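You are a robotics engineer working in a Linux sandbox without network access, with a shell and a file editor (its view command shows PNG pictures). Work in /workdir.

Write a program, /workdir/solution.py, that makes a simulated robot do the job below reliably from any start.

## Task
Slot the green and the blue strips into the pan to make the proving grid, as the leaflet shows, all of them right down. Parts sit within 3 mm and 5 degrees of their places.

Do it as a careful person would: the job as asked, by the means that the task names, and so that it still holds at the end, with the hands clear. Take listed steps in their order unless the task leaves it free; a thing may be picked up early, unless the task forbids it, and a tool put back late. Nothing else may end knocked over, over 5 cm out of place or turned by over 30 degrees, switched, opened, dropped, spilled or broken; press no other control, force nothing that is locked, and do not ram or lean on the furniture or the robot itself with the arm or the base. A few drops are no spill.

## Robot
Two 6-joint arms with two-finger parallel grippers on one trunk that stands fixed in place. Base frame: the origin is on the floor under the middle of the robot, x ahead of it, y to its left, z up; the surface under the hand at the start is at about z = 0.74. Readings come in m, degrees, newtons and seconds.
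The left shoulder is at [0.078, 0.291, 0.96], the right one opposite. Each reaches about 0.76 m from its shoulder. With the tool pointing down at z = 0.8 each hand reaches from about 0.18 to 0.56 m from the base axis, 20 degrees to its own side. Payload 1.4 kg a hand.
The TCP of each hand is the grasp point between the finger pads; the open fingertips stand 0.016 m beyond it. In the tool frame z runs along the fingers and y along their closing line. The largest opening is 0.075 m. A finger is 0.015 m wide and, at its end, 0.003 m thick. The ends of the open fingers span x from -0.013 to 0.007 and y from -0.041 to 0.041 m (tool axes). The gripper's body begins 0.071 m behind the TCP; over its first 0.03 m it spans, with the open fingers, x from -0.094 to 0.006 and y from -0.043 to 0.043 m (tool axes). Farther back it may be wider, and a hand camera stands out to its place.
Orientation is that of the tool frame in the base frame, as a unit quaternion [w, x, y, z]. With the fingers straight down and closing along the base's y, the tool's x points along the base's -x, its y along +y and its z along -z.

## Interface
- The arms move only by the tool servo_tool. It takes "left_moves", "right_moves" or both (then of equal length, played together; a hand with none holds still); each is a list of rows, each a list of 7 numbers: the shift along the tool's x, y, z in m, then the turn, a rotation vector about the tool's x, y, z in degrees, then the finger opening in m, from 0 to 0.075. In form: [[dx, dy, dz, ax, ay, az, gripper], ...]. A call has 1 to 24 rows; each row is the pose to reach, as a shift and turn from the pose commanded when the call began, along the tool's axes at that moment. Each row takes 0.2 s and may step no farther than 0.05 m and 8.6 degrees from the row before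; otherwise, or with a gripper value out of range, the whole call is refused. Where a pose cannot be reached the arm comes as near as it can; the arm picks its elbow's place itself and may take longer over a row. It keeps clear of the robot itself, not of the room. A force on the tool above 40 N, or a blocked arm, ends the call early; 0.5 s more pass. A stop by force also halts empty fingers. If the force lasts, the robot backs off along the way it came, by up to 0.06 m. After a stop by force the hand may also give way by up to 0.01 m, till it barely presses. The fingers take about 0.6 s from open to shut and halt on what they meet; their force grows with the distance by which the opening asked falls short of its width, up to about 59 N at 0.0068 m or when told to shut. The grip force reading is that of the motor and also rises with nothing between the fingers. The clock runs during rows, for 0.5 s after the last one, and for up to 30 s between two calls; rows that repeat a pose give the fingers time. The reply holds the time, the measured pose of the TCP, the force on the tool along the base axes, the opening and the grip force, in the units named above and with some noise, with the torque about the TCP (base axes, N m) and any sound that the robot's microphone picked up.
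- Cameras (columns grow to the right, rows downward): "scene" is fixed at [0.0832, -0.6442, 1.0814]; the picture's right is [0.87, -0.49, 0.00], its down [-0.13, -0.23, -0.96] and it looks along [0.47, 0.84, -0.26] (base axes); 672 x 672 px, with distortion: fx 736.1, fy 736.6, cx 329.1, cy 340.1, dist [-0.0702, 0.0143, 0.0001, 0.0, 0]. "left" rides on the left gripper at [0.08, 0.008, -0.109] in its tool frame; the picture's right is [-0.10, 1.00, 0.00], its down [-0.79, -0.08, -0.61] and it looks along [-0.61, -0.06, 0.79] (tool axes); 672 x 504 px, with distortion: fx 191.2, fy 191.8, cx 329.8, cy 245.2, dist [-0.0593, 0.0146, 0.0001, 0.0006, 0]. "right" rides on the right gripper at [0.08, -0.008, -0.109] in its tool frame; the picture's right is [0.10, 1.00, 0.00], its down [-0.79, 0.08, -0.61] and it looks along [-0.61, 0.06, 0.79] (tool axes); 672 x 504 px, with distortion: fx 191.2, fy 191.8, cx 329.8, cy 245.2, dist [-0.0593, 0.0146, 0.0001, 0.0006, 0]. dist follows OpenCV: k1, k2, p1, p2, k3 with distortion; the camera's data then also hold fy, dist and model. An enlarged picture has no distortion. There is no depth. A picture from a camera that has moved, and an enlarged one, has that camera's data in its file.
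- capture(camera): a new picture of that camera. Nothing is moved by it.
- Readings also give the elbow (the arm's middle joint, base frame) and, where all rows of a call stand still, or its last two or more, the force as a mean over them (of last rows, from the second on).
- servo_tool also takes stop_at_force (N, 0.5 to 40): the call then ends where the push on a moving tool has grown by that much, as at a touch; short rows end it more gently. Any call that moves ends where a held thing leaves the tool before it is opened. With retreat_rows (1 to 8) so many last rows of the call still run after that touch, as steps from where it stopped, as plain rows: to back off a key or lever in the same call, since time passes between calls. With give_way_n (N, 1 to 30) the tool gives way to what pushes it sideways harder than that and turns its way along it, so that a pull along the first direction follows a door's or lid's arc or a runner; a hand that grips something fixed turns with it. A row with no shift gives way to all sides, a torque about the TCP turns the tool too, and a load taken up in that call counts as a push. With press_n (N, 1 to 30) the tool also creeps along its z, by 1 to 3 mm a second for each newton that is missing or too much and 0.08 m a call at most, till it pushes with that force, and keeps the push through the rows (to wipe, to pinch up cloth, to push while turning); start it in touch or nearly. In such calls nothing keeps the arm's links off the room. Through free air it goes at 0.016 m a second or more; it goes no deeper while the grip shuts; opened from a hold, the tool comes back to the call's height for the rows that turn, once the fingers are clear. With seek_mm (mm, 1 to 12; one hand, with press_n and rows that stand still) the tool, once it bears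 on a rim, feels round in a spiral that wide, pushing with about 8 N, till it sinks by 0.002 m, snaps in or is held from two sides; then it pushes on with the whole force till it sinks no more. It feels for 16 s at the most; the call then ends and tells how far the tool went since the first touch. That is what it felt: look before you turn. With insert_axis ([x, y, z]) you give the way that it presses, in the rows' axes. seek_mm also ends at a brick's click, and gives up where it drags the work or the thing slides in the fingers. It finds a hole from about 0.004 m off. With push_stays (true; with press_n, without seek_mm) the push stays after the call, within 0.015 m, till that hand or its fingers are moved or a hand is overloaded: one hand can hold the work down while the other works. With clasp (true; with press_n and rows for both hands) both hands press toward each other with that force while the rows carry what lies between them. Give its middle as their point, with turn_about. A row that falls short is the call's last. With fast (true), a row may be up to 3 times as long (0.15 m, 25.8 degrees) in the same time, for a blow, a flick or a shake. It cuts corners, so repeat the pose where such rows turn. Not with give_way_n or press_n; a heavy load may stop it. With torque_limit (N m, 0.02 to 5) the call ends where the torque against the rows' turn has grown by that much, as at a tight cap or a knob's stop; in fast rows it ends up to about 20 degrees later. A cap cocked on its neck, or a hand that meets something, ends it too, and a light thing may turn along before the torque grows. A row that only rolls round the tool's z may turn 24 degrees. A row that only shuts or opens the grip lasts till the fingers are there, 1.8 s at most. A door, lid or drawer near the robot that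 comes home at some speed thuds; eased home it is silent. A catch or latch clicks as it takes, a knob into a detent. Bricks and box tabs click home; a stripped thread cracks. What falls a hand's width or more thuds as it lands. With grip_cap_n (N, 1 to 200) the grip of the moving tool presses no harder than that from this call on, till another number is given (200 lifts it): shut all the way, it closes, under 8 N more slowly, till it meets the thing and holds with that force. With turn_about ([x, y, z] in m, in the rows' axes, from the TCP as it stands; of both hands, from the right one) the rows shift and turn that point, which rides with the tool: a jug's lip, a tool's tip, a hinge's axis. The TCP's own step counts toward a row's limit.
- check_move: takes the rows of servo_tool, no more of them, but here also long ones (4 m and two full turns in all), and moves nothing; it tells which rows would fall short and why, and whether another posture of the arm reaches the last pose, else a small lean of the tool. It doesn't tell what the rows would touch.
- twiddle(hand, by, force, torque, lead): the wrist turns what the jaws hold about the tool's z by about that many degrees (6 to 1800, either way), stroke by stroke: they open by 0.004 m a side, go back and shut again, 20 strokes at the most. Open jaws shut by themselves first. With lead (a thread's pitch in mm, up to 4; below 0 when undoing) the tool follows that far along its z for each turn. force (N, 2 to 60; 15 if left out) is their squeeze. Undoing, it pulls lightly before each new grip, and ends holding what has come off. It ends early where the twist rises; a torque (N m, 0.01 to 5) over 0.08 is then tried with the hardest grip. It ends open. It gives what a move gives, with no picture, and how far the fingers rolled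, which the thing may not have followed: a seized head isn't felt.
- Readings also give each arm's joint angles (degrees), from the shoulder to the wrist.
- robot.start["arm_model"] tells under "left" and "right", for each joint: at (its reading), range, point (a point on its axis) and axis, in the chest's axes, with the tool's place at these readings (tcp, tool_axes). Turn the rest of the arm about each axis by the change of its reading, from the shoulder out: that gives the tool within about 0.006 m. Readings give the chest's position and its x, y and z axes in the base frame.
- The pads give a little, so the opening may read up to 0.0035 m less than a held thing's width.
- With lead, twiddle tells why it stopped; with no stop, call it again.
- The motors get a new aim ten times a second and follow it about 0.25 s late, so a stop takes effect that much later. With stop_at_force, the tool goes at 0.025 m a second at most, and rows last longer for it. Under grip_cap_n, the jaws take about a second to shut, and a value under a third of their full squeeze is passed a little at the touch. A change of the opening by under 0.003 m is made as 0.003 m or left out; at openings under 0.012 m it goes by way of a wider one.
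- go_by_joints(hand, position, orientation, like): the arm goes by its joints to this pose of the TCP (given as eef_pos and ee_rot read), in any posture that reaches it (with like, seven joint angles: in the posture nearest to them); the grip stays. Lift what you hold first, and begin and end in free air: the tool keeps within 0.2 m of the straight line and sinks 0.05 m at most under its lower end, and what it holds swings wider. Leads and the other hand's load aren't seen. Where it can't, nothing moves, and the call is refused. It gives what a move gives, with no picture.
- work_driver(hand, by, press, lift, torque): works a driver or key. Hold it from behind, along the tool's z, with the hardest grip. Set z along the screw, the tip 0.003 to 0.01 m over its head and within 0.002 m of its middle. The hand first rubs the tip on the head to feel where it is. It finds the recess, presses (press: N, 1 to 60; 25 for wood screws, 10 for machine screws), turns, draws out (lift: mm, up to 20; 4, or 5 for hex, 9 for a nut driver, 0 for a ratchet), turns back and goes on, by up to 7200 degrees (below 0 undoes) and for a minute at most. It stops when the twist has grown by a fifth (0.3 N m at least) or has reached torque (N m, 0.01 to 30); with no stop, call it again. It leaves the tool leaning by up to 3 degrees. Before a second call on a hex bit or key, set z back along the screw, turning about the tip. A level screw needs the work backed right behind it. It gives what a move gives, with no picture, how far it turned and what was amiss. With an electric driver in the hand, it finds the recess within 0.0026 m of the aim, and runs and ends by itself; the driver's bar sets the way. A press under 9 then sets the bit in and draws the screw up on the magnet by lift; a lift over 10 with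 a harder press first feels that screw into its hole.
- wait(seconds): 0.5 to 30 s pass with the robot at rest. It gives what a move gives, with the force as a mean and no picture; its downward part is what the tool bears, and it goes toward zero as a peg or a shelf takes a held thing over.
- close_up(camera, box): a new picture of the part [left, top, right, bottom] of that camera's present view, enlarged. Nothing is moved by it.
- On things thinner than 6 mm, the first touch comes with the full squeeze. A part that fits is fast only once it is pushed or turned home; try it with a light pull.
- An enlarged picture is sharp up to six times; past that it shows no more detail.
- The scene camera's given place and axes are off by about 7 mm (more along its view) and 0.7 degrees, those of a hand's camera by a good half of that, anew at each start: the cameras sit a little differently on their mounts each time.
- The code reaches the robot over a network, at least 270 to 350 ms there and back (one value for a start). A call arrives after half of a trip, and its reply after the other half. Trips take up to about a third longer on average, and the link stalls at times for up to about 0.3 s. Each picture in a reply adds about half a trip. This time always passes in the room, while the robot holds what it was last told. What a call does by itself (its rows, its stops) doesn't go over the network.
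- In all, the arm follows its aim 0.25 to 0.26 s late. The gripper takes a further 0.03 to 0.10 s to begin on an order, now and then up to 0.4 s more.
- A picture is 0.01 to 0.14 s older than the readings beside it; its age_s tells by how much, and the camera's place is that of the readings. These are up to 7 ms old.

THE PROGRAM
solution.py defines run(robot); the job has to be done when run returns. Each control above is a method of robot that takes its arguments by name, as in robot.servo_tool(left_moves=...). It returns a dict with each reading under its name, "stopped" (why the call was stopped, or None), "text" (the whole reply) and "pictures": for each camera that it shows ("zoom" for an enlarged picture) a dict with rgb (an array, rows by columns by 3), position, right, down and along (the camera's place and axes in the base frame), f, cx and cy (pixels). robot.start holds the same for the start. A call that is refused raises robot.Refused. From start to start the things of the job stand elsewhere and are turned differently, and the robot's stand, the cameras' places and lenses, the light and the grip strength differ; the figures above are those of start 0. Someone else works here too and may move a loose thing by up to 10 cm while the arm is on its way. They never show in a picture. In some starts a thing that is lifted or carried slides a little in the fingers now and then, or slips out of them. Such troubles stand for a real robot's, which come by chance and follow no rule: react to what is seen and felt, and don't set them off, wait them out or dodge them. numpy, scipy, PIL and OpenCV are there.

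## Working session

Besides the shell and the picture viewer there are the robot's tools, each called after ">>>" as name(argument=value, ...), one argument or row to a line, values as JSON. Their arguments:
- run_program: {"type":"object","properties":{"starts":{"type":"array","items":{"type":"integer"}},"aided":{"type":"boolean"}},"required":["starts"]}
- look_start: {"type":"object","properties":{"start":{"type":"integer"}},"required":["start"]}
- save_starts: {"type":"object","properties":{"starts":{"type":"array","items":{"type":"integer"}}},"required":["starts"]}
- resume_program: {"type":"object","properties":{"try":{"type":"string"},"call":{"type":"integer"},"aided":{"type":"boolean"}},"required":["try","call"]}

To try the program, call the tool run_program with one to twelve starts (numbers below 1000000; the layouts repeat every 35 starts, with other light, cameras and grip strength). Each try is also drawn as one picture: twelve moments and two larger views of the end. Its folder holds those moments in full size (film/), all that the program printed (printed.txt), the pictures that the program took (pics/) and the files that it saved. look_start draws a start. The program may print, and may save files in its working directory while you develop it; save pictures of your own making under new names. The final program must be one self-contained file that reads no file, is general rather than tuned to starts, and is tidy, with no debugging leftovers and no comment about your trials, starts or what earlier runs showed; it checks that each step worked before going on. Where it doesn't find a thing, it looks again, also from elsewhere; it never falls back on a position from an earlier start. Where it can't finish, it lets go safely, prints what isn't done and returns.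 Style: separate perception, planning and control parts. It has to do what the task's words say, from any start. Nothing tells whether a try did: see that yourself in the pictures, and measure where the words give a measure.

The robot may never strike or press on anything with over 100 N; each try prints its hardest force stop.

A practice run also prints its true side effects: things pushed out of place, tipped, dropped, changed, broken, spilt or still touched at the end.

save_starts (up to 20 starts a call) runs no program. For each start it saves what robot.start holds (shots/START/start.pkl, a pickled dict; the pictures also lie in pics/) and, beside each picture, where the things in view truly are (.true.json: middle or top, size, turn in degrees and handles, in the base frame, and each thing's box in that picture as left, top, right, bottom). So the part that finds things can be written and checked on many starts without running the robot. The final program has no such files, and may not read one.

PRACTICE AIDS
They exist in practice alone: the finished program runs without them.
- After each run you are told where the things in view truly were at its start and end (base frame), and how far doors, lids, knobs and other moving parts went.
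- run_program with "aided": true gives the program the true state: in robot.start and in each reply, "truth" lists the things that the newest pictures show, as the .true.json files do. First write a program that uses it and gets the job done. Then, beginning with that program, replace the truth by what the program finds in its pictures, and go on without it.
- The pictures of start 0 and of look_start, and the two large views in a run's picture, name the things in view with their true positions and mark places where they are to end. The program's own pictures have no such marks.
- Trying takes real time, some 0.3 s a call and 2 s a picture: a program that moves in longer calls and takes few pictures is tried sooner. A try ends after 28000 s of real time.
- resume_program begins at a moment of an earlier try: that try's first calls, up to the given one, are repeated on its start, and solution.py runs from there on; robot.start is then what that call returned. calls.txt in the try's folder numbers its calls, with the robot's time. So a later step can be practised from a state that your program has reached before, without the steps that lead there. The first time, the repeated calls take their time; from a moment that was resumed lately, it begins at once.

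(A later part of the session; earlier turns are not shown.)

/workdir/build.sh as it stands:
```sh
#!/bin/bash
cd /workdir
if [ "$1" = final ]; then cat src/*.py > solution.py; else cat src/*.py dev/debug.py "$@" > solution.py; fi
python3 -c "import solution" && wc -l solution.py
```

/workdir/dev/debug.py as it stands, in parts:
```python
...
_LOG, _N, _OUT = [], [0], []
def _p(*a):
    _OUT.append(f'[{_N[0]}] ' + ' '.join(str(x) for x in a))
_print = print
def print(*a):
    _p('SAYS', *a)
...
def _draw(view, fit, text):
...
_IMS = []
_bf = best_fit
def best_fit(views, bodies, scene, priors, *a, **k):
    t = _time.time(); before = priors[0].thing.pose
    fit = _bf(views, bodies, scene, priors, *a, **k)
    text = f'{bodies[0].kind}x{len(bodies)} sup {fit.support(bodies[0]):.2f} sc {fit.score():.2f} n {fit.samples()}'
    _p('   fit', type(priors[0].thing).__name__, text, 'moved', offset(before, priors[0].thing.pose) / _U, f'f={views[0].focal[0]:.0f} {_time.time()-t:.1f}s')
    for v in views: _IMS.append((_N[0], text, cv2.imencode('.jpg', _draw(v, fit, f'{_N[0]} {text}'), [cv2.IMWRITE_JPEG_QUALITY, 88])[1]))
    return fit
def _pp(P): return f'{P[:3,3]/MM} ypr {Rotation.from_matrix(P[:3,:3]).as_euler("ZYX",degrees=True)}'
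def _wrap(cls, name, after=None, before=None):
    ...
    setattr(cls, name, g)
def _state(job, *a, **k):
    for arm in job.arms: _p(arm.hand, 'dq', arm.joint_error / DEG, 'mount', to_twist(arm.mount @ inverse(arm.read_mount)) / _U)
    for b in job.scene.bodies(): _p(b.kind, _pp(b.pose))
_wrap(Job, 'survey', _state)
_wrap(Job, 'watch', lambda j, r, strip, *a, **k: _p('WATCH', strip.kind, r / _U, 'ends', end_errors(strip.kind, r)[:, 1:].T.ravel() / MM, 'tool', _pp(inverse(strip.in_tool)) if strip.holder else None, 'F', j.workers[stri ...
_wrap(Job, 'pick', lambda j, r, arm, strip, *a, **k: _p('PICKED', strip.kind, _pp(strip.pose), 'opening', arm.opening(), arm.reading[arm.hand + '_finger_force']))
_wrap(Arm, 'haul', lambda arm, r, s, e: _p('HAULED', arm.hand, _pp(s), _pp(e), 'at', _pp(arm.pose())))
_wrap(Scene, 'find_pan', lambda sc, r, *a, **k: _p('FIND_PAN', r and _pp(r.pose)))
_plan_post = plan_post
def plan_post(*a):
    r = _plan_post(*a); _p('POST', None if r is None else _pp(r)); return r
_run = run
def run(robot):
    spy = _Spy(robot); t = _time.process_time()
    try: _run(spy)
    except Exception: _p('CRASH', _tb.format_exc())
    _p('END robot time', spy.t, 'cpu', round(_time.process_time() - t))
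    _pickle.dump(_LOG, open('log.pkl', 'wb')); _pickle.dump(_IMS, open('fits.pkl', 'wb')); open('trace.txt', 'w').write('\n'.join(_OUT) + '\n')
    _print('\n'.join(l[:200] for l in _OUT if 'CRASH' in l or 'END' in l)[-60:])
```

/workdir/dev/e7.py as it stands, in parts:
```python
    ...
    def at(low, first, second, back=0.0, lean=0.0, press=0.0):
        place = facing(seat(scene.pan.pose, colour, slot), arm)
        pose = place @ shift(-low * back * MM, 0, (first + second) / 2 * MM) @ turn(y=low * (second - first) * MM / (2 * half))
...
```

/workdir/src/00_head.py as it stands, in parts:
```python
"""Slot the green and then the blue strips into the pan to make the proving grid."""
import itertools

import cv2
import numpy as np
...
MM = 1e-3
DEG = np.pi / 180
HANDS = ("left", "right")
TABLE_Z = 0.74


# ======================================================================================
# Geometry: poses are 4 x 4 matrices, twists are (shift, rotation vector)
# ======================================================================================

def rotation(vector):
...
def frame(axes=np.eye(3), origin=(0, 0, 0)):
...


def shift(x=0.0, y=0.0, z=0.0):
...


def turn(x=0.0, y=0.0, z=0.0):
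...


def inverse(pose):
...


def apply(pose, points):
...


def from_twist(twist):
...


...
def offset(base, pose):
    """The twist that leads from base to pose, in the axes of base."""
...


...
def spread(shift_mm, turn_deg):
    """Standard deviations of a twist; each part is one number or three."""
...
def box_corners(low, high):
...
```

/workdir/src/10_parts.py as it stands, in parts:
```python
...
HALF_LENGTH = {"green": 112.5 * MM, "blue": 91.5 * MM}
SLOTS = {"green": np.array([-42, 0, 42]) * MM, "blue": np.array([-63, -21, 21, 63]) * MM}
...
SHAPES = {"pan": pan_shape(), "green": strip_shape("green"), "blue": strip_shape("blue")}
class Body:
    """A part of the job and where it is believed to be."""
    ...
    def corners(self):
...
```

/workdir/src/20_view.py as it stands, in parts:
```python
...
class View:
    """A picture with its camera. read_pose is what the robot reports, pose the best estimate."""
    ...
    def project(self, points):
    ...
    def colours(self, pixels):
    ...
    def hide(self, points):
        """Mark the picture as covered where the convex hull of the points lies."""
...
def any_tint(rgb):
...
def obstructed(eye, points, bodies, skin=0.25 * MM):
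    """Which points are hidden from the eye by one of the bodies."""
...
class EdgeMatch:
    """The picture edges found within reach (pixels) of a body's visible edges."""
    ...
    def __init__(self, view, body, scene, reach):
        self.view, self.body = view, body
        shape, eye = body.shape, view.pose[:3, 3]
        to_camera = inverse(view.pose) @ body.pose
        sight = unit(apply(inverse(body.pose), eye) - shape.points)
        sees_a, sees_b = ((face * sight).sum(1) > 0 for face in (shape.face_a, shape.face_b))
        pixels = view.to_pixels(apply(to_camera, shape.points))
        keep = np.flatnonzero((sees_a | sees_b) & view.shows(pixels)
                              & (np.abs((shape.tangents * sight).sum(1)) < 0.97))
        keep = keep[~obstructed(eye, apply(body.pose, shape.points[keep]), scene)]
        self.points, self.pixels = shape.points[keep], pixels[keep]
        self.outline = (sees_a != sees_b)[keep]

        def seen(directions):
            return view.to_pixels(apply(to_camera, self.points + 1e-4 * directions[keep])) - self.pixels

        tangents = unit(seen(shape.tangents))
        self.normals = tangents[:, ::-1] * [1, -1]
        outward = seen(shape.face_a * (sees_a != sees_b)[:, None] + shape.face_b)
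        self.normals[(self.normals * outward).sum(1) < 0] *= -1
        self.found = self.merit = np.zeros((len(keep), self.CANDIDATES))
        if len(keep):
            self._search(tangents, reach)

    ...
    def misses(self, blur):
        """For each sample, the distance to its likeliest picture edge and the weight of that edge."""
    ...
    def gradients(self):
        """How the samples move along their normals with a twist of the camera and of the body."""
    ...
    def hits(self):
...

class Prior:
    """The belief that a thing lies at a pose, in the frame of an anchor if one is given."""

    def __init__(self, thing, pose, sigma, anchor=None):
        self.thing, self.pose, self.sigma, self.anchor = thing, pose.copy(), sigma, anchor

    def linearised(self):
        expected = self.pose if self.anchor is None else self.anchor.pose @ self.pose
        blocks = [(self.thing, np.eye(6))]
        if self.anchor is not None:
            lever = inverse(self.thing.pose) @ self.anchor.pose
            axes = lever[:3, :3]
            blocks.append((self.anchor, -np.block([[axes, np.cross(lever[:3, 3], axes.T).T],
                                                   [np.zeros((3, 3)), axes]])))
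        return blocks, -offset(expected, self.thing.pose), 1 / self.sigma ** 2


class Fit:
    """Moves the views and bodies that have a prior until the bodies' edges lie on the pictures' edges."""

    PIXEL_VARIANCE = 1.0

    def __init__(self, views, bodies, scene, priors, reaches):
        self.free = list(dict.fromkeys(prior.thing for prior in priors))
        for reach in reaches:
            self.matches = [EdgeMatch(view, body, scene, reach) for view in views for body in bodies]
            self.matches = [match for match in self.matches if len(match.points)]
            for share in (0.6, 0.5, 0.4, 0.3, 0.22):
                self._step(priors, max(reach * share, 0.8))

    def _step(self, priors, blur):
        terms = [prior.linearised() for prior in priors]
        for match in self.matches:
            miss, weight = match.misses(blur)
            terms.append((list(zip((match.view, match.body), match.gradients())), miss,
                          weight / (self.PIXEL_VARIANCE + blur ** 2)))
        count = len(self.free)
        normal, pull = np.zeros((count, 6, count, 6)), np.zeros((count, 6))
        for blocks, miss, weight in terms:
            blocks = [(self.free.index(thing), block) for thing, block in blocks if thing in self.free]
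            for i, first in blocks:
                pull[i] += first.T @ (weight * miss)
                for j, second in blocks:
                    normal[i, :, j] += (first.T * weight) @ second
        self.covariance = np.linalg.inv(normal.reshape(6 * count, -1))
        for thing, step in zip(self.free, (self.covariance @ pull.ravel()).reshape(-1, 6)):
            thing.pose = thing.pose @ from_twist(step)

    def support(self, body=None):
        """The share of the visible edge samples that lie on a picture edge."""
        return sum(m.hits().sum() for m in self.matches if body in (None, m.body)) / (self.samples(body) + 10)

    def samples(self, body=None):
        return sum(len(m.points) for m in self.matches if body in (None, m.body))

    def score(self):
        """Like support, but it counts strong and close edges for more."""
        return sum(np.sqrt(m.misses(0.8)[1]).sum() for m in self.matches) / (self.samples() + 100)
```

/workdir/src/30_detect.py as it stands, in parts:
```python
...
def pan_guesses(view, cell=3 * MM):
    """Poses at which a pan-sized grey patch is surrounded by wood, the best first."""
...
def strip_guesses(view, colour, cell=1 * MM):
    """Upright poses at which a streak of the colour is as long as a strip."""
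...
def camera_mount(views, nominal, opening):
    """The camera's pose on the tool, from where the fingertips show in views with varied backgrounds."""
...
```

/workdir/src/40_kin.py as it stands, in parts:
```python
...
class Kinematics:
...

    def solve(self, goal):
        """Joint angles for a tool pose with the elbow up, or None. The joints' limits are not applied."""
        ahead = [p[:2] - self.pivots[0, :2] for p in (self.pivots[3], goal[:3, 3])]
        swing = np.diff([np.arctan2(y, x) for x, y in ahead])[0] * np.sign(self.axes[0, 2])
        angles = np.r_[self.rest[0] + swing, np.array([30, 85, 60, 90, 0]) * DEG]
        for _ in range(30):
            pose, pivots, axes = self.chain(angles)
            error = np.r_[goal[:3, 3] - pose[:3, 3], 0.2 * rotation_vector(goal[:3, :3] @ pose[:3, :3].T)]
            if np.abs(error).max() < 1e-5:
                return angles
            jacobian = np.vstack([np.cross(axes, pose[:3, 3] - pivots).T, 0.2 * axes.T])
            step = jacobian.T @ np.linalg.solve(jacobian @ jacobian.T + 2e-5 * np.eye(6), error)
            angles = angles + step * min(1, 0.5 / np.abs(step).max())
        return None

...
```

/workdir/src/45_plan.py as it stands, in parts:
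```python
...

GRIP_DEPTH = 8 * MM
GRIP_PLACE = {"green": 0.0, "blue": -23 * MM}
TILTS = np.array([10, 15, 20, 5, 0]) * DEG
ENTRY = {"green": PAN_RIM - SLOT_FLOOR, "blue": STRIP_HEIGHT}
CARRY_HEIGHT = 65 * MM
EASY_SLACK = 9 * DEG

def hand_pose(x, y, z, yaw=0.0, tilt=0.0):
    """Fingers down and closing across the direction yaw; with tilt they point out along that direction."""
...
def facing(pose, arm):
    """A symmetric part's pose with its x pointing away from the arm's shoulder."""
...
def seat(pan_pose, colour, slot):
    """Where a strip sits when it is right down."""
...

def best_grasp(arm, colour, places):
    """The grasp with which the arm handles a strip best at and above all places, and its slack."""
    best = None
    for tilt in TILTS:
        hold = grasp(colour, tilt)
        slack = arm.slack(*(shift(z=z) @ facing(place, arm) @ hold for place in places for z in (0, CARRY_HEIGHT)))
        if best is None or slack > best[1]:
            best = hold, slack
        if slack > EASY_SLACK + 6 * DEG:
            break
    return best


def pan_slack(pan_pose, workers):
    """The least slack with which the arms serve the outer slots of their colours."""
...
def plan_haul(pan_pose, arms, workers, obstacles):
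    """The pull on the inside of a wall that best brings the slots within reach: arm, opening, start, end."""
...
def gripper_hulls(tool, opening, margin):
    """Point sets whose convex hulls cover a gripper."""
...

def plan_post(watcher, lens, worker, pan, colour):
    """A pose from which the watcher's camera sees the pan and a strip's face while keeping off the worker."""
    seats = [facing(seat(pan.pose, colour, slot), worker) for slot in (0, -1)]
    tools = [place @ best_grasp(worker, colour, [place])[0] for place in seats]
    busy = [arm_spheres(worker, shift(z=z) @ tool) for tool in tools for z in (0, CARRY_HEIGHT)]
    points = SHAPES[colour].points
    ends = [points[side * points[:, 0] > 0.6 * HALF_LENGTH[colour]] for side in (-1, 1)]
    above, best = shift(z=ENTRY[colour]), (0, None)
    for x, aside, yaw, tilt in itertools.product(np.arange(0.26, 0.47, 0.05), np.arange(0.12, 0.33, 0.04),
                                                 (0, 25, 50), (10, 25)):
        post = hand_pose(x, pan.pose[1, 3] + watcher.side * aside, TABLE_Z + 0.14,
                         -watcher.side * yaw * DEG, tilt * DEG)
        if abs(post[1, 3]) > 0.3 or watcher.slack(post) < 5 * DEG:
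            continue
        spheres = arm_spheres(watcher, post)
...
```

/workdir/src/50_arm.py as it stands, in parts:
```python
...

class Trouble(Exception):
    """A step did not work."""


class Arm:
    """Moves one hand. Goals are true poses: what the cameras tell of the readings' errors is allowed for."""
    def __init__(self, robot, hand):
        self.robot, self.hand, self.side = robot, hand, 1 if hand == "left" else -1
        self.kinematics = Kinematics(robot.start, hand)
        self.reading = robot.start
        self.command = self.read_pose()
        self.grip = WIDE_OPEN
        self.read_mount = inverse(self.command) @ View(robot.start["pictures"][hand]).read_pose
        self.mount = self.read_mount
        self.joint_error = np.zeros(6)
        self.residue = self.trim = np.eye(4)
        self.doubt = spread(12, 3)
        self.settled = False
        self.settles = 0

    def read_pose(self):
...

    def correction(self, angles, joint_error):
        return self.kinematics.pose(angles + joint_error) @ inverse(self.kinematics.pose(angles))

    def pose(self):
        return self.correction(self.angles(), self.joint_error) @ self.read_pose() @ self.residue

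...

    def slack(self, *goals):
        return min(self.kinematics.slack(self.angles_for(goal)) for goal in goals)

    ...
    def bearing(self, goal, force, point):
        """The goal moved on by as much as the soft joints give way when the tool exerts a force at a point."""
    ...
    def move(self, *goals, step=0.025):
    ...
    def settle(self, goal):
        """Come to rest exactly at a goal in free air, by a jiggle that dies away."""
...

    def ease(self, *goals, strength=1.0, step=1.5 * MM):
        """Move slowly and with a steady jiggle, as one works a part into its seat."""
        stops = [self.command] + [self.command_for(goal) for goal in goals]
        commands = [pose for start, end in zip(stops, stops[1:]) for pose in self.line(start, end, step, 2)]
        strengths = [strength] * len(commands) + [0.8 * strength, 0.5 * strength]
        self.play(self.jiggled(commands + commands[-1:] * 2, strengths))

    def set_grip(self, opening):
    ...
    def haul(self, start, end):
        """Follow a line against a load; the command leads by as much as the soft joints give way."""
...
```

View /workdir/view/m.png

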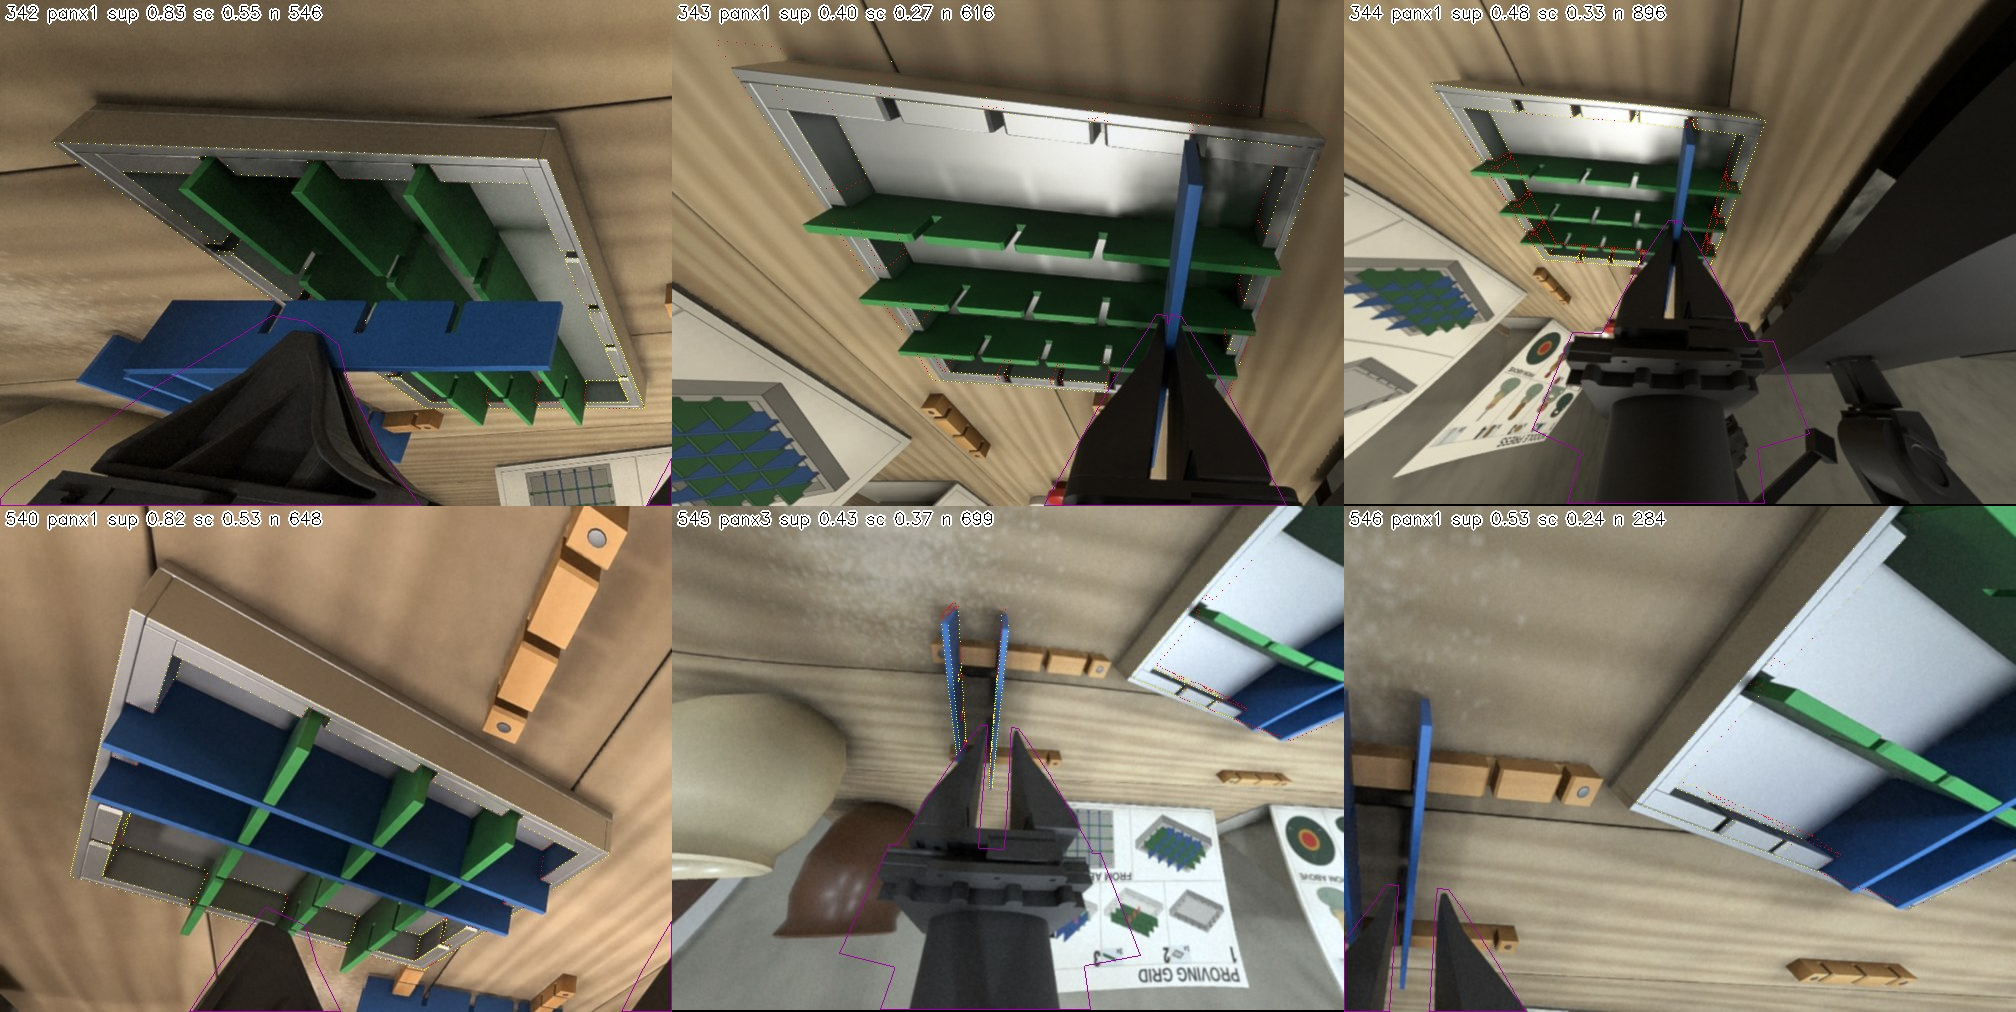

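```bash
cd /workdir && python3 - <<'E'
s=open('src/20_view.py').read()
a=s.index('class Prior:'); b=s.index('class Fit:')
s=s[:a]+s[b:]
a=s.index('class Fit:'); b=s.index('    def support(')
s=s[:a]+'''class Fit:
    """Moves views and bodies until the bodies' edges lie on the pictures' edges.

    priors maps each thing that may move to the pose at which it is expected and the spread about that.
    """

    def __init__(self, views, bodies, scene, priors, reach):
        reach = np.clip(reach, 5, 40)
        for reach in [round(reach * 0.6 ** k) for k in range(6) if reach * 0.6 ** k > 4] + [3]:
            matches = [EdgeMatch(view, body, scene, reach) for view in views for body in bodies]
            self.matches = [match for match in matches if len(match.points)]
            for share in (0.6, 0.5, 0.4, 0.3, 0.22):
                self._step(priors, max(reach * share, 0.8))
        self.poses = {thing: thing.pose for thing in priors}
        self.samples = sum(len(match.points) for match in self.matches)
        self.support = sum(match.hits().sum() for match in self.matches) / (self.samples + 10)
        self.score = sum(np.sqrt(match.misses(0.8)[1]).sum() for match in self.matches) / (self.samples + 100)

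    def _step(self, priors, blur):
        free = list(priors)
        normal, pull = np.zeros((len(free), 6, len(free), 6)), np.zeros((len(free), 6))
        for i, (thing, (expected, sigma)) in enumerate(priors.items()):
            normal[i, :, i], pull[i] = np.diag(sigma ** -2), -offset(expected, thing.pose) / sigma ** 2
        for match in self.matches:
            miss, weight = match.misses(blur)
            weight = weight / (1 + blur ** 2)
            blocks = [(free.index(thing), block)
                      for thing, block in zip((match.view, match.body), match.gradients()) if thing in priors]
            for i, first in blocks:
                pull[i] += first.T @ (weight * miss)
                for j, second in blocks:
                    normal[i, :, j] += (first.T * weight) @ second
        steps = np.linalg.solve(normal.reshape(pull.size, -1), pull.ravel()).reshape(-1, 6)
        for thing, step in zip(free, steps):
            thing.pose = thing.pose @ from_twist(step)


def best_fit(views, bodies, scene, trials, enough):
    """Fit for each trial (start poses, priors, reach) till one finds enough support, and keep the best."""
    best = None
    for start, priors, reach in trials:
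        for thing, (expected, _) in priors.items():
            thing.pose = start.get(thing, expected)
        fit = Fit(views, bodies, scene, priors, reach)
        if best is None or fit.score > 1.03 * best.score:
            best = fit
            if fit.support > enough:
                break
    for thing, pose in best.poses.items():
        thing.pose = pose
    return best


def scattered(thing, sigma, count, views, target):
    """Trials that begin at a thing's present pose and around it; target is the body that the views look at."""
    reach = max(view.focal[0] / np.linalg.norm(view.pose[:3, 3] - target.pose[:3, 3]) for view in views) * 1.5 * (
        sigma[:3].max() + sigma[3:].max() * (0.1 + np.linalg.norm(thing.pose[:3, 3] - target.pose[:3, 3]) / 2))
    noise = np.random.default_rng(count).normal(size=(count, 6)) * (np.arange(count) > 0)[:, None]
    return [({thing: thing.pose @ from_twist(row * sigma)}, {thing: (thing.pose, sigma)}, reach) for row in noise]


'''
s=s.replace('''        keep = keep[~obstructed(''','''        if body.kind == "pan":
            keep = keep[any_tint(view.colours(pixels[None]))[0, keep] < 0.9]
        keep = keep[~obstructed(''')
open('src/20_view.py','w').write(s)

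s=open('src/50_arm.py').read()
s=s.replace('''        self.residue = self.trim = np.eye(4)
        self.doubt = spread(12, 3)
''','''        self.fixes = []
''')
a=s.index('    def pose(self):'); b=s.index('    def slack(')
s=s[:a]+'''    def residue(self, angles, at_rest):
        """What the latest picture from a like posture showed beyond the joint errors."""
        for seen_angles, residue, settled in reversed(self.fixes):
            if np.abs(seen_angles - angles).max() < 30 * DEG and (settled or not at_rest):
                return residue
        return np.eye(4)

    def modelled_pose(self):
        return self.correction(self.angles(), self.joint_error) @ self.read_pose()

    def pose(self):
        return self.modelled_pose() @ self.residue(self.angles(), at_rest=False)

    def seen_at(self, pose):
        """Take in where a picture shows the tool to be."""
        self.fixes.append((self.angles(), inverse(self.modelled_pose()) @ pose, self.settled))

    def angles_for(self, goal):
        angles = self.kinematics.solve(goal)
        if angles is not None:
            angles = self.kinematics.solve(goal @ inverse(self.residue(angles, at_rest=True)), angles)
        return None if angles is None else angles - self.joint_error

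'''+s[b:]
s=s.replace('''class Trouble(Exception):
    """A step did not work."""


''','')
s=s.replace("def ease(self, *goals, strength=1.0,","def ease(self, *goals, strength=1.2,")
s=s.replace('''    def correction(self''','''    def holds_something(self):
        return self.grip == 0 and self.opening() > 1.5 * MM

    def correction(self''')
open('src/50_arm.py','w').write(s)

s=open('src/00_head.py').read()
s=s.replace('''TABLE_Z = 0.74

''','''TABLE_Z = 0.74


class Trouble(Exception):
    """A step did not work."""

''')
open('src/00_head.py','w').write(s)

s=open('src/40_kin.py').read()
a=s.index('    def solve('); b=s.index('        for _ in range(30)')
s=s[:a]+'''    def solve(self, goal, angles=None):
        """Joint angles for a tool pose with the elbow up, or None. The joints' limits are not applied."""
        if angles is None:
            ahead = [p[:2] - self.pivots[0, :2] for p in (self.pivots[3], goal[:3, 3])]
            swing = np.diff([np.arctan2(y, x) for x, y in ahead])[0] * np.sign(self.axes[0, 2])
            angles = np.r_[self.rest[0] + swing, np.array([30, 85, 60, 90, 0]) * DEG]
'''+s[b:]
open('src/40_kin.py','w').write(s)

s=open('src/45_plan.py').read()
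s=s.replace("GRIP_DEPTH = 8 * MM","GRIP_DEPTH = 6 * MM").replace("-23 * MM","-24.5 * MM").replace("CARRY_HEIGHT = 65","CARRY_HEIGHT = 70")
s=s.replace('''def best_grasp(''','''class Stage(NamedTuple):
    """A point on a strip's way in, low end first. Lengths are in mm from its seat, forces in N."""
    low_end: float
    high_end: float
    short: float = 0.0
    lean: float = 0.0
    press: float = 0.0

    def pose(self, colour, end):
        slope = (self.high_end - self.low_end) * MM / (2 * HALF_LENGTH[colour])
        return shift(-end * self.short * MM, 0, (self.low_end + self.high_end) / 2 * MM) @ turn(y=end * slope)


def way_in(colour):
    """Where a strip is lined up, and its steps from there: stages, and the heights that its ends must be under.

    The low end goes into its slot a little short and is slid up to the wall; only then does the other end fit.
    """
    top, short = ENTRY[colour] / MM, {"green": 2, "blue": 3.5}[colour]
    into_notches = [([Stage(24, 34, short, press=1.2)], (32, 42))] * (colour == "blue")
    return Stage(top + 3, top + 13, short), into_notches + [
        ([Stage(16, 26, short, press=1.2)], (19, 34)),
        ([Stage(14, 25, -0.5, 1.2, 1), Stage(14, 16, -0.5, 1.2, 1.2)], (19, 19)),
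        ([Stage(0, 0, press=5)], (SEATED / MM, SEATED / MM))]


def best_grasp(''')
s=s.replace("EASY_SLACK = 9","SEATED = 1.6 * MM\nEASY_SLACK = 9")
s=s.replace('''def plan_post(watcher, lens, worker, pan, colour):''','''def plan_post(watcher, lens, worker, pan, colour, slots):''')
s=s.replace("worker) for slot in (0, -1)]\n    tools","worker) for slot in (min(slots), max(slots))]\n    tools")
s=s.replace('''    points = SHAPES[colour].points
''','''    busy += [(apply(shift(z=CARRY_HEIGHT) @ place, SHAPES[colour].corners), np.zeros(8)) for place in seats]
    points = SHAPES[colour].points
''')
open('src/45_plan.py','w').write(s)
s=open('src/00_head.py').read()
s=s.replace("import itertools\n","import itertools\nfrom typing import NamedTuple\n")
open('src/00_head.py','w').write(s)
E
cat > src/35_scene.py <<'E'
# ======================================================================================
# Perception: keeping track of the pan, the strips and the hands
# ======================================================================================

ANYWHERE_ON_TABLE = spread([300, 300, 1e-3], [1e-3, 1e-3, 300])
RAW_CAMERA = spread(12, 3)
KNOWN_CAMERA = spread(3, 0.6)
IN_HAND = [(spread([1.5, 0.7, 1.5], [0.7, 1, 0.5]), 3), (spread([4, 1.5, 4], [1.5, 3, 1]), 8),
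           (spread([12, 1.5, 7], [1.5, 8, 1]), 24)]
GOOD_SUPPORT = {"pan": 0.6, "green": 0.45, "blue": 0.4}


class Strip(Body):
    """A strip: in a slot, in a hand (holder, and its pose in the tool), or loose."""

    def __init__(self, colour, pose):
        super().__init__(colour, pose)
        self.slot = self.holder = self.in_tool = None


class Sighting(NamedTuple):
    """The pan as a hand saw it: the arm's readings, and the camera's pose in the pan's frame."""
    arm: object
    angles: np.ndarray
    read_pose: np.ndarray
    camera: np.ndarray


class Scene:
    """What is known of the pan and the strips, kept up to date from the hands' cameras."""

    def __init__(self, robot, arms):
        self.robot, self.arms = robot, arms
        self.lenses = {arm: View(robot.start["pictures"][arm.hand]) for arm in arms}
        self.pan, self.strips = None, []

    def bodies(self):
        return [self.pan] + self.strips

    def seated(self):
        return [strip for strip in self.strips if strip.slot is not None]

    def loose(self, colour=None):
        return [s for s in self.strips if s.slot is None and s.holder is None and colour in (None, s.kind)]

    def held(self):
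        return next((strip for strip in self.strips if strip.holder), None)

    def empty_slots(self, colour):
        return sorted(set(range(len(SLOTS[colour]))) - {s.slot for s in self.strips if s.kind == colour})

    def follow_hand(self):
        strip = self.held()
        if strip:
            strip.pose = strip.holder.pose() @ strip.in_tool

    def picture(self, arm, focus=None):
        """A new view from a hand, enlarged on the focus points if there are any."""
        lens = self.lenses[arm]
        lens.pose = arm.pose() @ arm.mount
        if focus is None:
            view = View(self.robot.capture(camera=arm.hand)["pictures"][arm.hand])
        else:
            pixels = np.clip(lens.project(focus), 14, lens.size - 14)
            box = np.r_[pixels.min(0) - 14, pixels.max(0) + 14].astype(int).tolist()
            view = View(self.robot.close_up(camera=arm.hand, box=box)["pictures"]["zoom"])
        view.pose = lens.pose
        for other in self.arms:
            for hull in gripper_hulls(other.pose(), other.opening(), (1 if other is arm else 4) * MM):
                view.hide(hull)
        return view

    def find_pan(self, view, doubt):
        """The pose at which a view shows the pan, or None. The view's pose is fitted along with it."""
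        guesses = pan_guesses(view)
        if not guesses:
            return None
        pan = Body("pan", guesses[0])
        trials = [({}, {view: (view.pose, doubt), pan: (guess @ shift(x * MM, y * MM), ANYWHERE_ON_TABLE)},
                   0.08 * view.focal[0]) for x, y in [(0, 0), (8, 8), (-8, -8), (8, -8), (-8, 8)] for guess in guesses]
        fit = best_fit([view], [pan], [pan], trials, 0.8)
        if fit.support < GOOD_SUPPORT["pan"] or fit.samples < 300:
            return None
        reverse = self.pan is not None and pan.pose[:3, 0] @ self.pan.pose[:3, 0] < 0
        return pan.pose @ turn(z=np.pi * reverse)

    def place_view(self, view, bodies):
        """Fit a view's pose to parts that have not moved; true if they are there."""
        trials = [trial for scale, count in [(1, 4), (2.5, 14)]
                  for trial in scattered(view, scale * KNOWN_CAMERA, count, [view], bodies[0])]
        return best_fit([view], bodies, self.bodies(), trials, 0.72).support > GOOD_SUPPORT[bodies[0].kind]

    def sight_pan(self, arm, *others):
        """A close view of the pan and other parts. If the pan has moved, that is noted and None returned."""
        view = self.picture(arm, np.vstack([body.corners() for body in (self.pan, *others)]))
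        if self.place_view(view, [self.pan]):
            arm.seen_at(view.pose @ inverse(arm.mount))
            return view
        view = self.picture(arm)
        pose = self.find_pan(view, 2 * KNOWN_CAMERA)
        if pose is None:
            raise Trouble(f"the {arm.hand} hand does not see the pan")
        if np.abs(apply(pose, self.pan.shape.corners) - self.pan.corners()).max() < 0.02:
            view.pose = self.pan.pose @ inverse(pose) @ view.pose
            arm.seen_at(view.pose @ inverse(arm.mount))
            return view
        for strip in self.seated():
            strip.pose = pose @ inverse(self.pan.pose) @ strip.pose
        self.pan.pose = pose
        return None

    def sight_strip(self, arm, strip):
        """Find out how a hand stands to a loose strip below it; true if the strip is there."""
        group = [strip] + [other for other in self.loose() if other is not strip
                           and np.linalg.norm(other.pose[:3, 3] - strip.pose[:3, 3]) < 0.08]
        view = self.picture(arm, np.vstack([body.corners() for body in group]))
        if not (self.place_view(view, group) and self.measure(strip, [view], [(spread([2, 2, 0.5], [2, 0.3, 1]), 4)])):
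            return False
        arm.seen_at(view.pose @ inverse(arm.mount))
        return True

    def measure(self, strip, views, doubts):
        """Fit a strip to placed views, searching ever wider; true if it was found."""
        before = strip.pose
        trials = [trial for sigma, count in doubts for trial in scattered(strip, sigma, count, views, strip)]
        found = best_fit(views, [strip], self.bodies(), trials, 0.72).support > GOOD_SUPPORT[strip.kind]
        if not found:
            strip.pose = before
        elif strip.holder:
            strip.in_tool = inverse(strip.holder.pose()) @ strip.pose
        return found

    def find_strips(self, views):
        """Add the upright strips that placed views show and that are not known yet."""
        sigma = spread([20, 4, 2], [1, 0.5, 3])
        for view, colour in itertools.product(views, HALF_LENGTH):
            fresh = [Strip(colour, pose) for pose in strip_guesses(view, colour) if not self.is_taken(pose)]
            for strip in fresh:
                trials = [({strip: strip.pose @ shift(x * MM)}, {strip: (strip.pose, sigma)}, 0.03 * view.focal[0])
                          for x in (0, -12, 12, -30, 30, -42, 42)]
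                fit = best_fit(views, [strip], self.bodies() + fresh, trials, 1)
                if fit.support > GOOD_SUPPORT[colour] and not self.is_taken(strip.pose):
                    self.strips.append(strip)

    def is_taken(self, pose):
        return any(np.all(np.abs(offset(strip.pose, pose)[:2]) < (0.12, 0.018)) for strip in self.strips)


def calibrate(sightings, pan):
    """Fit the arms' joint errors and the pan's place to sightings of it; true if they agree."""
    arms = list(dict.fromkeys(sighting.arm for sighting in sightings))
    scale = np.r_[np.tile(np.array([0.7, 2, 2, 2, 1.5, 1.5, 0.4, 0.4, 0.4]) * DEG, len(arms)), 0.05, 0.05, 0.2]

    def unpack(values):
        values = values * scale
        errors = {arm: values[9 * k:9 * k + 6] for k, arm in enumerate(arms)}
        mounts = {arm: turn(*values[9 * k + 6:9 * k + 9]) @ arm.mount for k, arm in enumerate(arms)}
        return errors, mounts, pan.pose @ shift(*values[-3:-1]) @ turn(z=values[-1])

    def misfit(values):
        errors, mounts, pan_pose = unpack(values)
        return np.concatenate([values] + [
            offset(arm.correction(angles, errors[arm]) @ read @ mounts[arm], pan_pose @ camera) / spread(1.5, 0.3)
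            for arm, angles, read, camera in sightings])

    result = least_squares(misfit, np.zeros(len(scale)))
    if np.abs(result.fun[len(scale):]).max() > 5:
        return False
    errors, mounts, pan.pose = unpack(result.x)
    for arm in arms:
        arm.joint_error, arm.mount = errors[arm], mounts[arm]
    return True


E
cat > src/70_task.py <<'E'
# ======================================================================================
# The job
# ======================================================================================

PICK_OPENING = 0.02
LOOKOUTS = [(0.45, 0.2, 0.27, 5, 15), (0.42, 0.05, 0.24, 30, 12), (0.43, 0.1, 0.2, 80, 10),
            (0.5, 0.27, 0.2, 0, 15), (0.35, 0.12, 0.28, 10, 10), (0.33, 0.05, 0.22, 45, 5),
            (0.47, 0.12, 0.2, 40, 20)]


def lookout(arm, index):
    x, y, z, yaw, tilt = LOOKOUTS[index % len(LOOKOUTS)]
    return hand_pose(x, y * arm.side, TABLE_Z + z, -yaw * DEG * arm.side, tilt * DEG)


def end_errors(colour, error):
    """How far a strip's two ends are off, along, across and up, for its pose relative to where it should be."""
    ends = np.array([[-1, 0, 0], [1, 0, 0]]) * HALF_LENGTH[colour]
    return apply(error, ends) - ends


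class Job:
    def __init__(self, robot):
        self.robot = robot
        self.arms = [Arm(robot, hand) for hand in HANDS]
        self.scene = Scene(robot, self.arms)
        self.workers = {}
        self.posted = None

    def other(self, arm):
        return self.arms[arm is self.arms[0]]

    def park(self, *arms):
        for arm in arms:
            here = arm.pose()
            arm.move(shift(z=max(0, TABLE_Z + 0.11 - here[2, 3])) @ here,
                     hand_pose(0.33, 0.3 * arm.side, TABLE_Z + 0.22, tilt=5 * DEG), step=0.03)
        self.posted = None

    def sight(self, arm, index):
        scene = self.scene
        arm.settle(lookout(arm, index))
        view = scene.picture(arm)
        pose = scene.find_pan(view, RAW_CAMERA)
        if pose is None:
            return {}
        scene.pan = scene.pan or Body("pan", pose)
        return {view: Sighting(arm, arm.angles(), arm.read_pose(), inverse(pose) @ view.pose)}

    def survey(self, first):
        scene, sightings = self.scene, {}
        scene.pan = None
        self.park(*self.arms)
        for arm in self.arms:
            tips, mount, enough = [], None, len(sightings) + 3
            for index in range(first, first + len(LOOKOUTS)):
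                sightings.update(self.sight(arm, index))
                tips.append(scene.picture(arm, apply(arm.pose(), box_corners((0, -0.05, -0.02), (0.012, 0.05, 0.025)))))
                mount = camera_mount(tips, arm.read_mount, arm.opening())
                if len(sightings) >= enough and mount is not None:
                    arm.mount = mount
                    break
            self.park(arm)
            if len(sightings) < enough:
                return False
        sightings.update(self.sight(self.arms[0], first + 3))
        self.park(self.arms[0])
        if not calibrate(list(sightings.values()), scene.pan):
            return False
        for view, sighting in sightings.items():
            view.pose = scene.pan.pose @ sighting.camera
        scene.find_strips(list(sightings))
        for colour in SLOTS:
            side = np.mean([strip.pose[1, 3] for strip in scene.loose(colour)])
            self.workers[colour] = self.arms[int(side < 0.05)]
        return True

    def see_pan(self, arm, *others):
        view = self.scene.sight_pan(arm, *others)
        if view is None:
            raise Trouble("the pan has been moved")
        return view

    def bring_pan_near(self, workers):
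        scene = self.scene
        for _ in range(4):
            if pan_slack(scene.pan.pose, workers) > EASY_SLACK:
                return
            self.park(*self.arms)
            plan = plan_haul(scene.pan.pose, [arm for arm in self.arms if not arm.holds_something()], workers, scene.loose())
            if plan is None:
                return
            arm, opening, start, end = plan
            arm.grip = opening
            for height in (CARRY_HEIGHT, 0.045):
                arm.settle(shift(z=height) @ start)
                self.see_pan(arm)
            arm.ease(start, step=3 * MM)
            arm.haul(start, end)
            arm.move(arm.pose() @ shift(-0.005, 0, -0.01), end @ shift(-0.01, 0, -CARRY_HEIGHT), end @ shift(-0.09, 0, -0.14))
            scene.sight_pan(arm)
            self.park(arm)

    def take_post(self, worker, colour):
        scene, watcher = self.scene, self.other(worker)
        if self.posted != (watcher, colour):
            post = plan_post(watcher, scene.lenses[watcher], worker, scene.pan, colour, scene.empty_slots(colour))
            if post is None:
                raise Trouble("there is no place from which to watch")
            self.park(*self.arms)
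            watcher.grip = 0.0
            watcher.settle(post)
            self.posted = watcher, colour

    def pick(self, arm, strip, hold):
        strip.pose = facing(strip.pose, arm)
        arm.grip = PICK_OPENING
        arm.move(shift(z=CARRY_HEIGHT) @ strip.pose @ hold)
        for _ in range(3):
            arm.settle(shift(z=0.04) @ strip.pose @ hold)
            if not self.scene.sight_strip(arm, strip):
                self.scene.strips.remove(strip)
                raise Trouble("a strip is no longer where it was")
            if np.abs(offset(shift(z=0.04) @ strip.pose @ hold, arm.pose())[:3]).max() < 6 * MM:
                break
        tool = strip.pose @ hold
        arm.ease(shift(z=0.03) @ tool, arm.bearing(tool, (0, 0, -1.2), tool[:3, 3]), step=4 * MM)
        arm.set_grip(0.0)
        if not arm.holds_something():
            arm.set_grip(PICK_OPENING)
            self.scene.strips.remove(strip)
            raise Trouble("the fingers closed on nothing")
        slip = offset(inverse(hold), inverse(arm.pose()) @ strip.pose) * [1, 0, 1, 0, 1, 0]
        strip.holder, strip.in_tool = arm, inverse(hold) @ from_twist(slip)
        arm.ease(shift(z=0.02) @ tool, strength=0.7, step=4 * MM)
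        arm.move(shift(z=CARRY_HEIGHT) @ tool, step=0.015)

    def watch(self, arm, strip, slot):
        scene = self.scene
        scene.follow_hand()
        views = [self.see_pan(hand, strip) for hand in (self.other(arm), arm)]
        scene.follow_hand()
        if not scene.measure(strip, views, IN_HAND):
            raise Trouble("the strip is not in sight")
        return inverse(facing(seat(scene.pan.pose, strip.kind, slot), arm)) @ strip.pose

    def insert(self, arm, strip, slot):
        colour = strip.kind
        place = facing(seat(self.scene.pan.pose, colour, slot), arm)
        hover, steps = way_in(colour)

        def goal(stage):
            pose = place @ shift(y=aside) @ stage.pose(colour, end)
            force = place[:3, :3] @ (end * stage.lean, 0, -stage.press)
            return arm.bearing(pose @ inverse(strip.in_tool), force, pose[:3, 3])

        aside, end = 0.0, 1
        arm.move(goal(Stage(CARRY_HEIGHT / MM, CARRY_HEIGHT / MM)))
        arm.settle(goal(Stage(hover.high_end + 5, hover.high_end + 5)))
        self.watch(arm, strip, slot)
        for end in (1, 1, -1, -1, 1, -1):
            for _ in range(3):
                arm.settle(goal(hover))
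                seen = self.watch(arm, strip, slot)
                error = end_errors(colour, inverse(shift(y=aside) @ hover.pose(colour, end)) @ seen)
                if np.all(np.abs(error) < np.array([2, 1.1, 3]) * MM):
                    break
            for stages, heights in steps:
                arm.ease(*map(goal, stages))
                ends = end_errors(colour, self.watch(arm, strip, slot))[::-end]
                if np.any(ends[:, 2] > np.array(heights) * MM):
                    break
            else:
                arm.ease(goal(Stage(0, 0, press=1)))
                return
            aside = np.clip(aside - 0.3 * ends[0, 1], -1.5 * MM, 1.5 * MM)
            arm.ease(goal(hover), step=3 * MM)
        raise Trouble("the strip does not go in")

    def let_go(self, arm, strip, slot):
        tool = arm.pose()
        arm.set_grip(PICK_OPENING)
        strip.holder, strip.slot = None, slot
        arm.move(shift(z=CARRY_HEIGHT) @ tool, step=0.01)
        if np.abs(end_errors(strip.kind, self.watch(arm, strip, slot))).max() > 2.5 * MM:
            strip.slot = None
            raise Trouble("the strip did not stay down")

    def fill(self, colour):
        scene = self.scene
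        strip = scene.held()
        if strip is None:
            if not scene.loose(colour):
                raise RuntimeError("no strip")
            strip = min(scene.loose(colour), key=lambda s: abs(s.pose[1, 3] - scene.pan.pose[1, 3]))
        arm = strip.holder or self.workers[colour]
        self.bring_pan_near({c: a for c, a in self.workers.items() if scene.empty_slots(c)})
        self.take_post(arm, colour)
        eye = (self.other(arm).pose() @ self.other(arm).mount)[:3, 3]
        slot = max(scene.empty_slots(colour), key=lambda k: np.linalg.norm(seat(scene.pan.pose, colour, k)[:3, 3] - eye))
        if strip.holder is None:
            self.pick(arm, strip, best_grasp(arm, colour, [strip.pose, seat(scene.pan.pose, colour, slot)])[0])
        self.insert(arm, strip, slot)
        self.let_go(arm, strip, slot)

    def recover(self):
        self.park(*self.arms)
        strip = self.scene.held()
        if strip and not strip.holder.holds_something():
            self.scene.strips.remove(strip)
        if len(self.scene.strips) < 7:
            raise RuntimeError("lost strip")

    def do(self):
        if not any(self.survey(first) for first in (0, 2, 4)):
            raise Trouble("the pan was not found")
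        troubles = 0
        for colour in SLOTS:
            while self.scene.empty_slots(colour):
                try:
                    self.fill(colour)
                except Trouble as trouble:
                    print(trouble)
                    troubles += 1
                    if troubles > 5:
                        raise
                    self.recover()
        self.park(*self.arms)


def run(robot):
    Job(robot).do()
E
python3 - <<'E'
s=open('/workdir/dev/debug.py').read()
a=s.index('def best_fit('); b=s.index('def _pp(')
s=s[:a]+'''def best_fit(views, bodies, scene, trials, enough):
    t = _time.time(); thing, (before, _) = next(iter(trials[0][1].items()))
    fit = _bf(views, bodies, scene, trials, enough)
    text = f'{bodies[0].kind}x{len(bodies)} sup {fit.support:.2f} sc {fit.score:.2f} n {fit.samples}'
    _p('   fit', type(thing).__name__, text, 'moved', offset(before, thing.pose) / _U, f'f={views[0].focal[0]:.0f} {_time.time()-t:.1f}s')
    for v in views[:2]: _IMS.append((_N[0], text, cv2.imencode('.jpg', _draw(v, fit, f'{_N[0]} {text}'), [cv2.IMWRITE_JPEG_QUALITY, 88])[1]))
    return fit
'''+s[b:]
a=s.index("_wrap(Job, 'watch'"); b=s.index("_wrap(Job, 'pick'")
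s=s[:a]+'''_wrap(Job, 'watch', lambda j, r, arm, strip, slot: _p('WATCH', strip.kind, slot, f'x {r[0,3]/MM:.1f} y', end_errors(strip.kind, r)[:, 1] / MM, 'z', end_errors(strip.kind, r)[:, 2] / MM, 'tool', _pp(inverse(strip.in_tool)) if strip.holder else None, 'F', arm.reading[arm.hand + '_wrist_force']))
_wrap(Job, 'let_go', lambda j, r, arm, strip, slot: _p('SEATED', strip.kind, slot))
'''+s[b:]
s=s.replace("r and _pp(r.pose)","None if r is None else _pp(r)")
s=s.replace("def _state(job, *a, **k):\n","def _state(job, ok, *a, **k):\n    _p('SURVEY', ok, len(job.scene.strips))\n    if not ok: return\n")
s=s.replace("""_print('\\n'.join(l[:200] for l in _OUT if 'CRASH' in l or 'END' in l)[-60:])""","""_print('; '.join(l.strip().split('\\n')[-1][:90] for l in _OUT if 'CRASH' in l or 'SAYS' in l)[-400:])""")
open('/workdir/dev/debug.py','w').write(s)
E
./build.sh
```

```text
1340 solution.py
```

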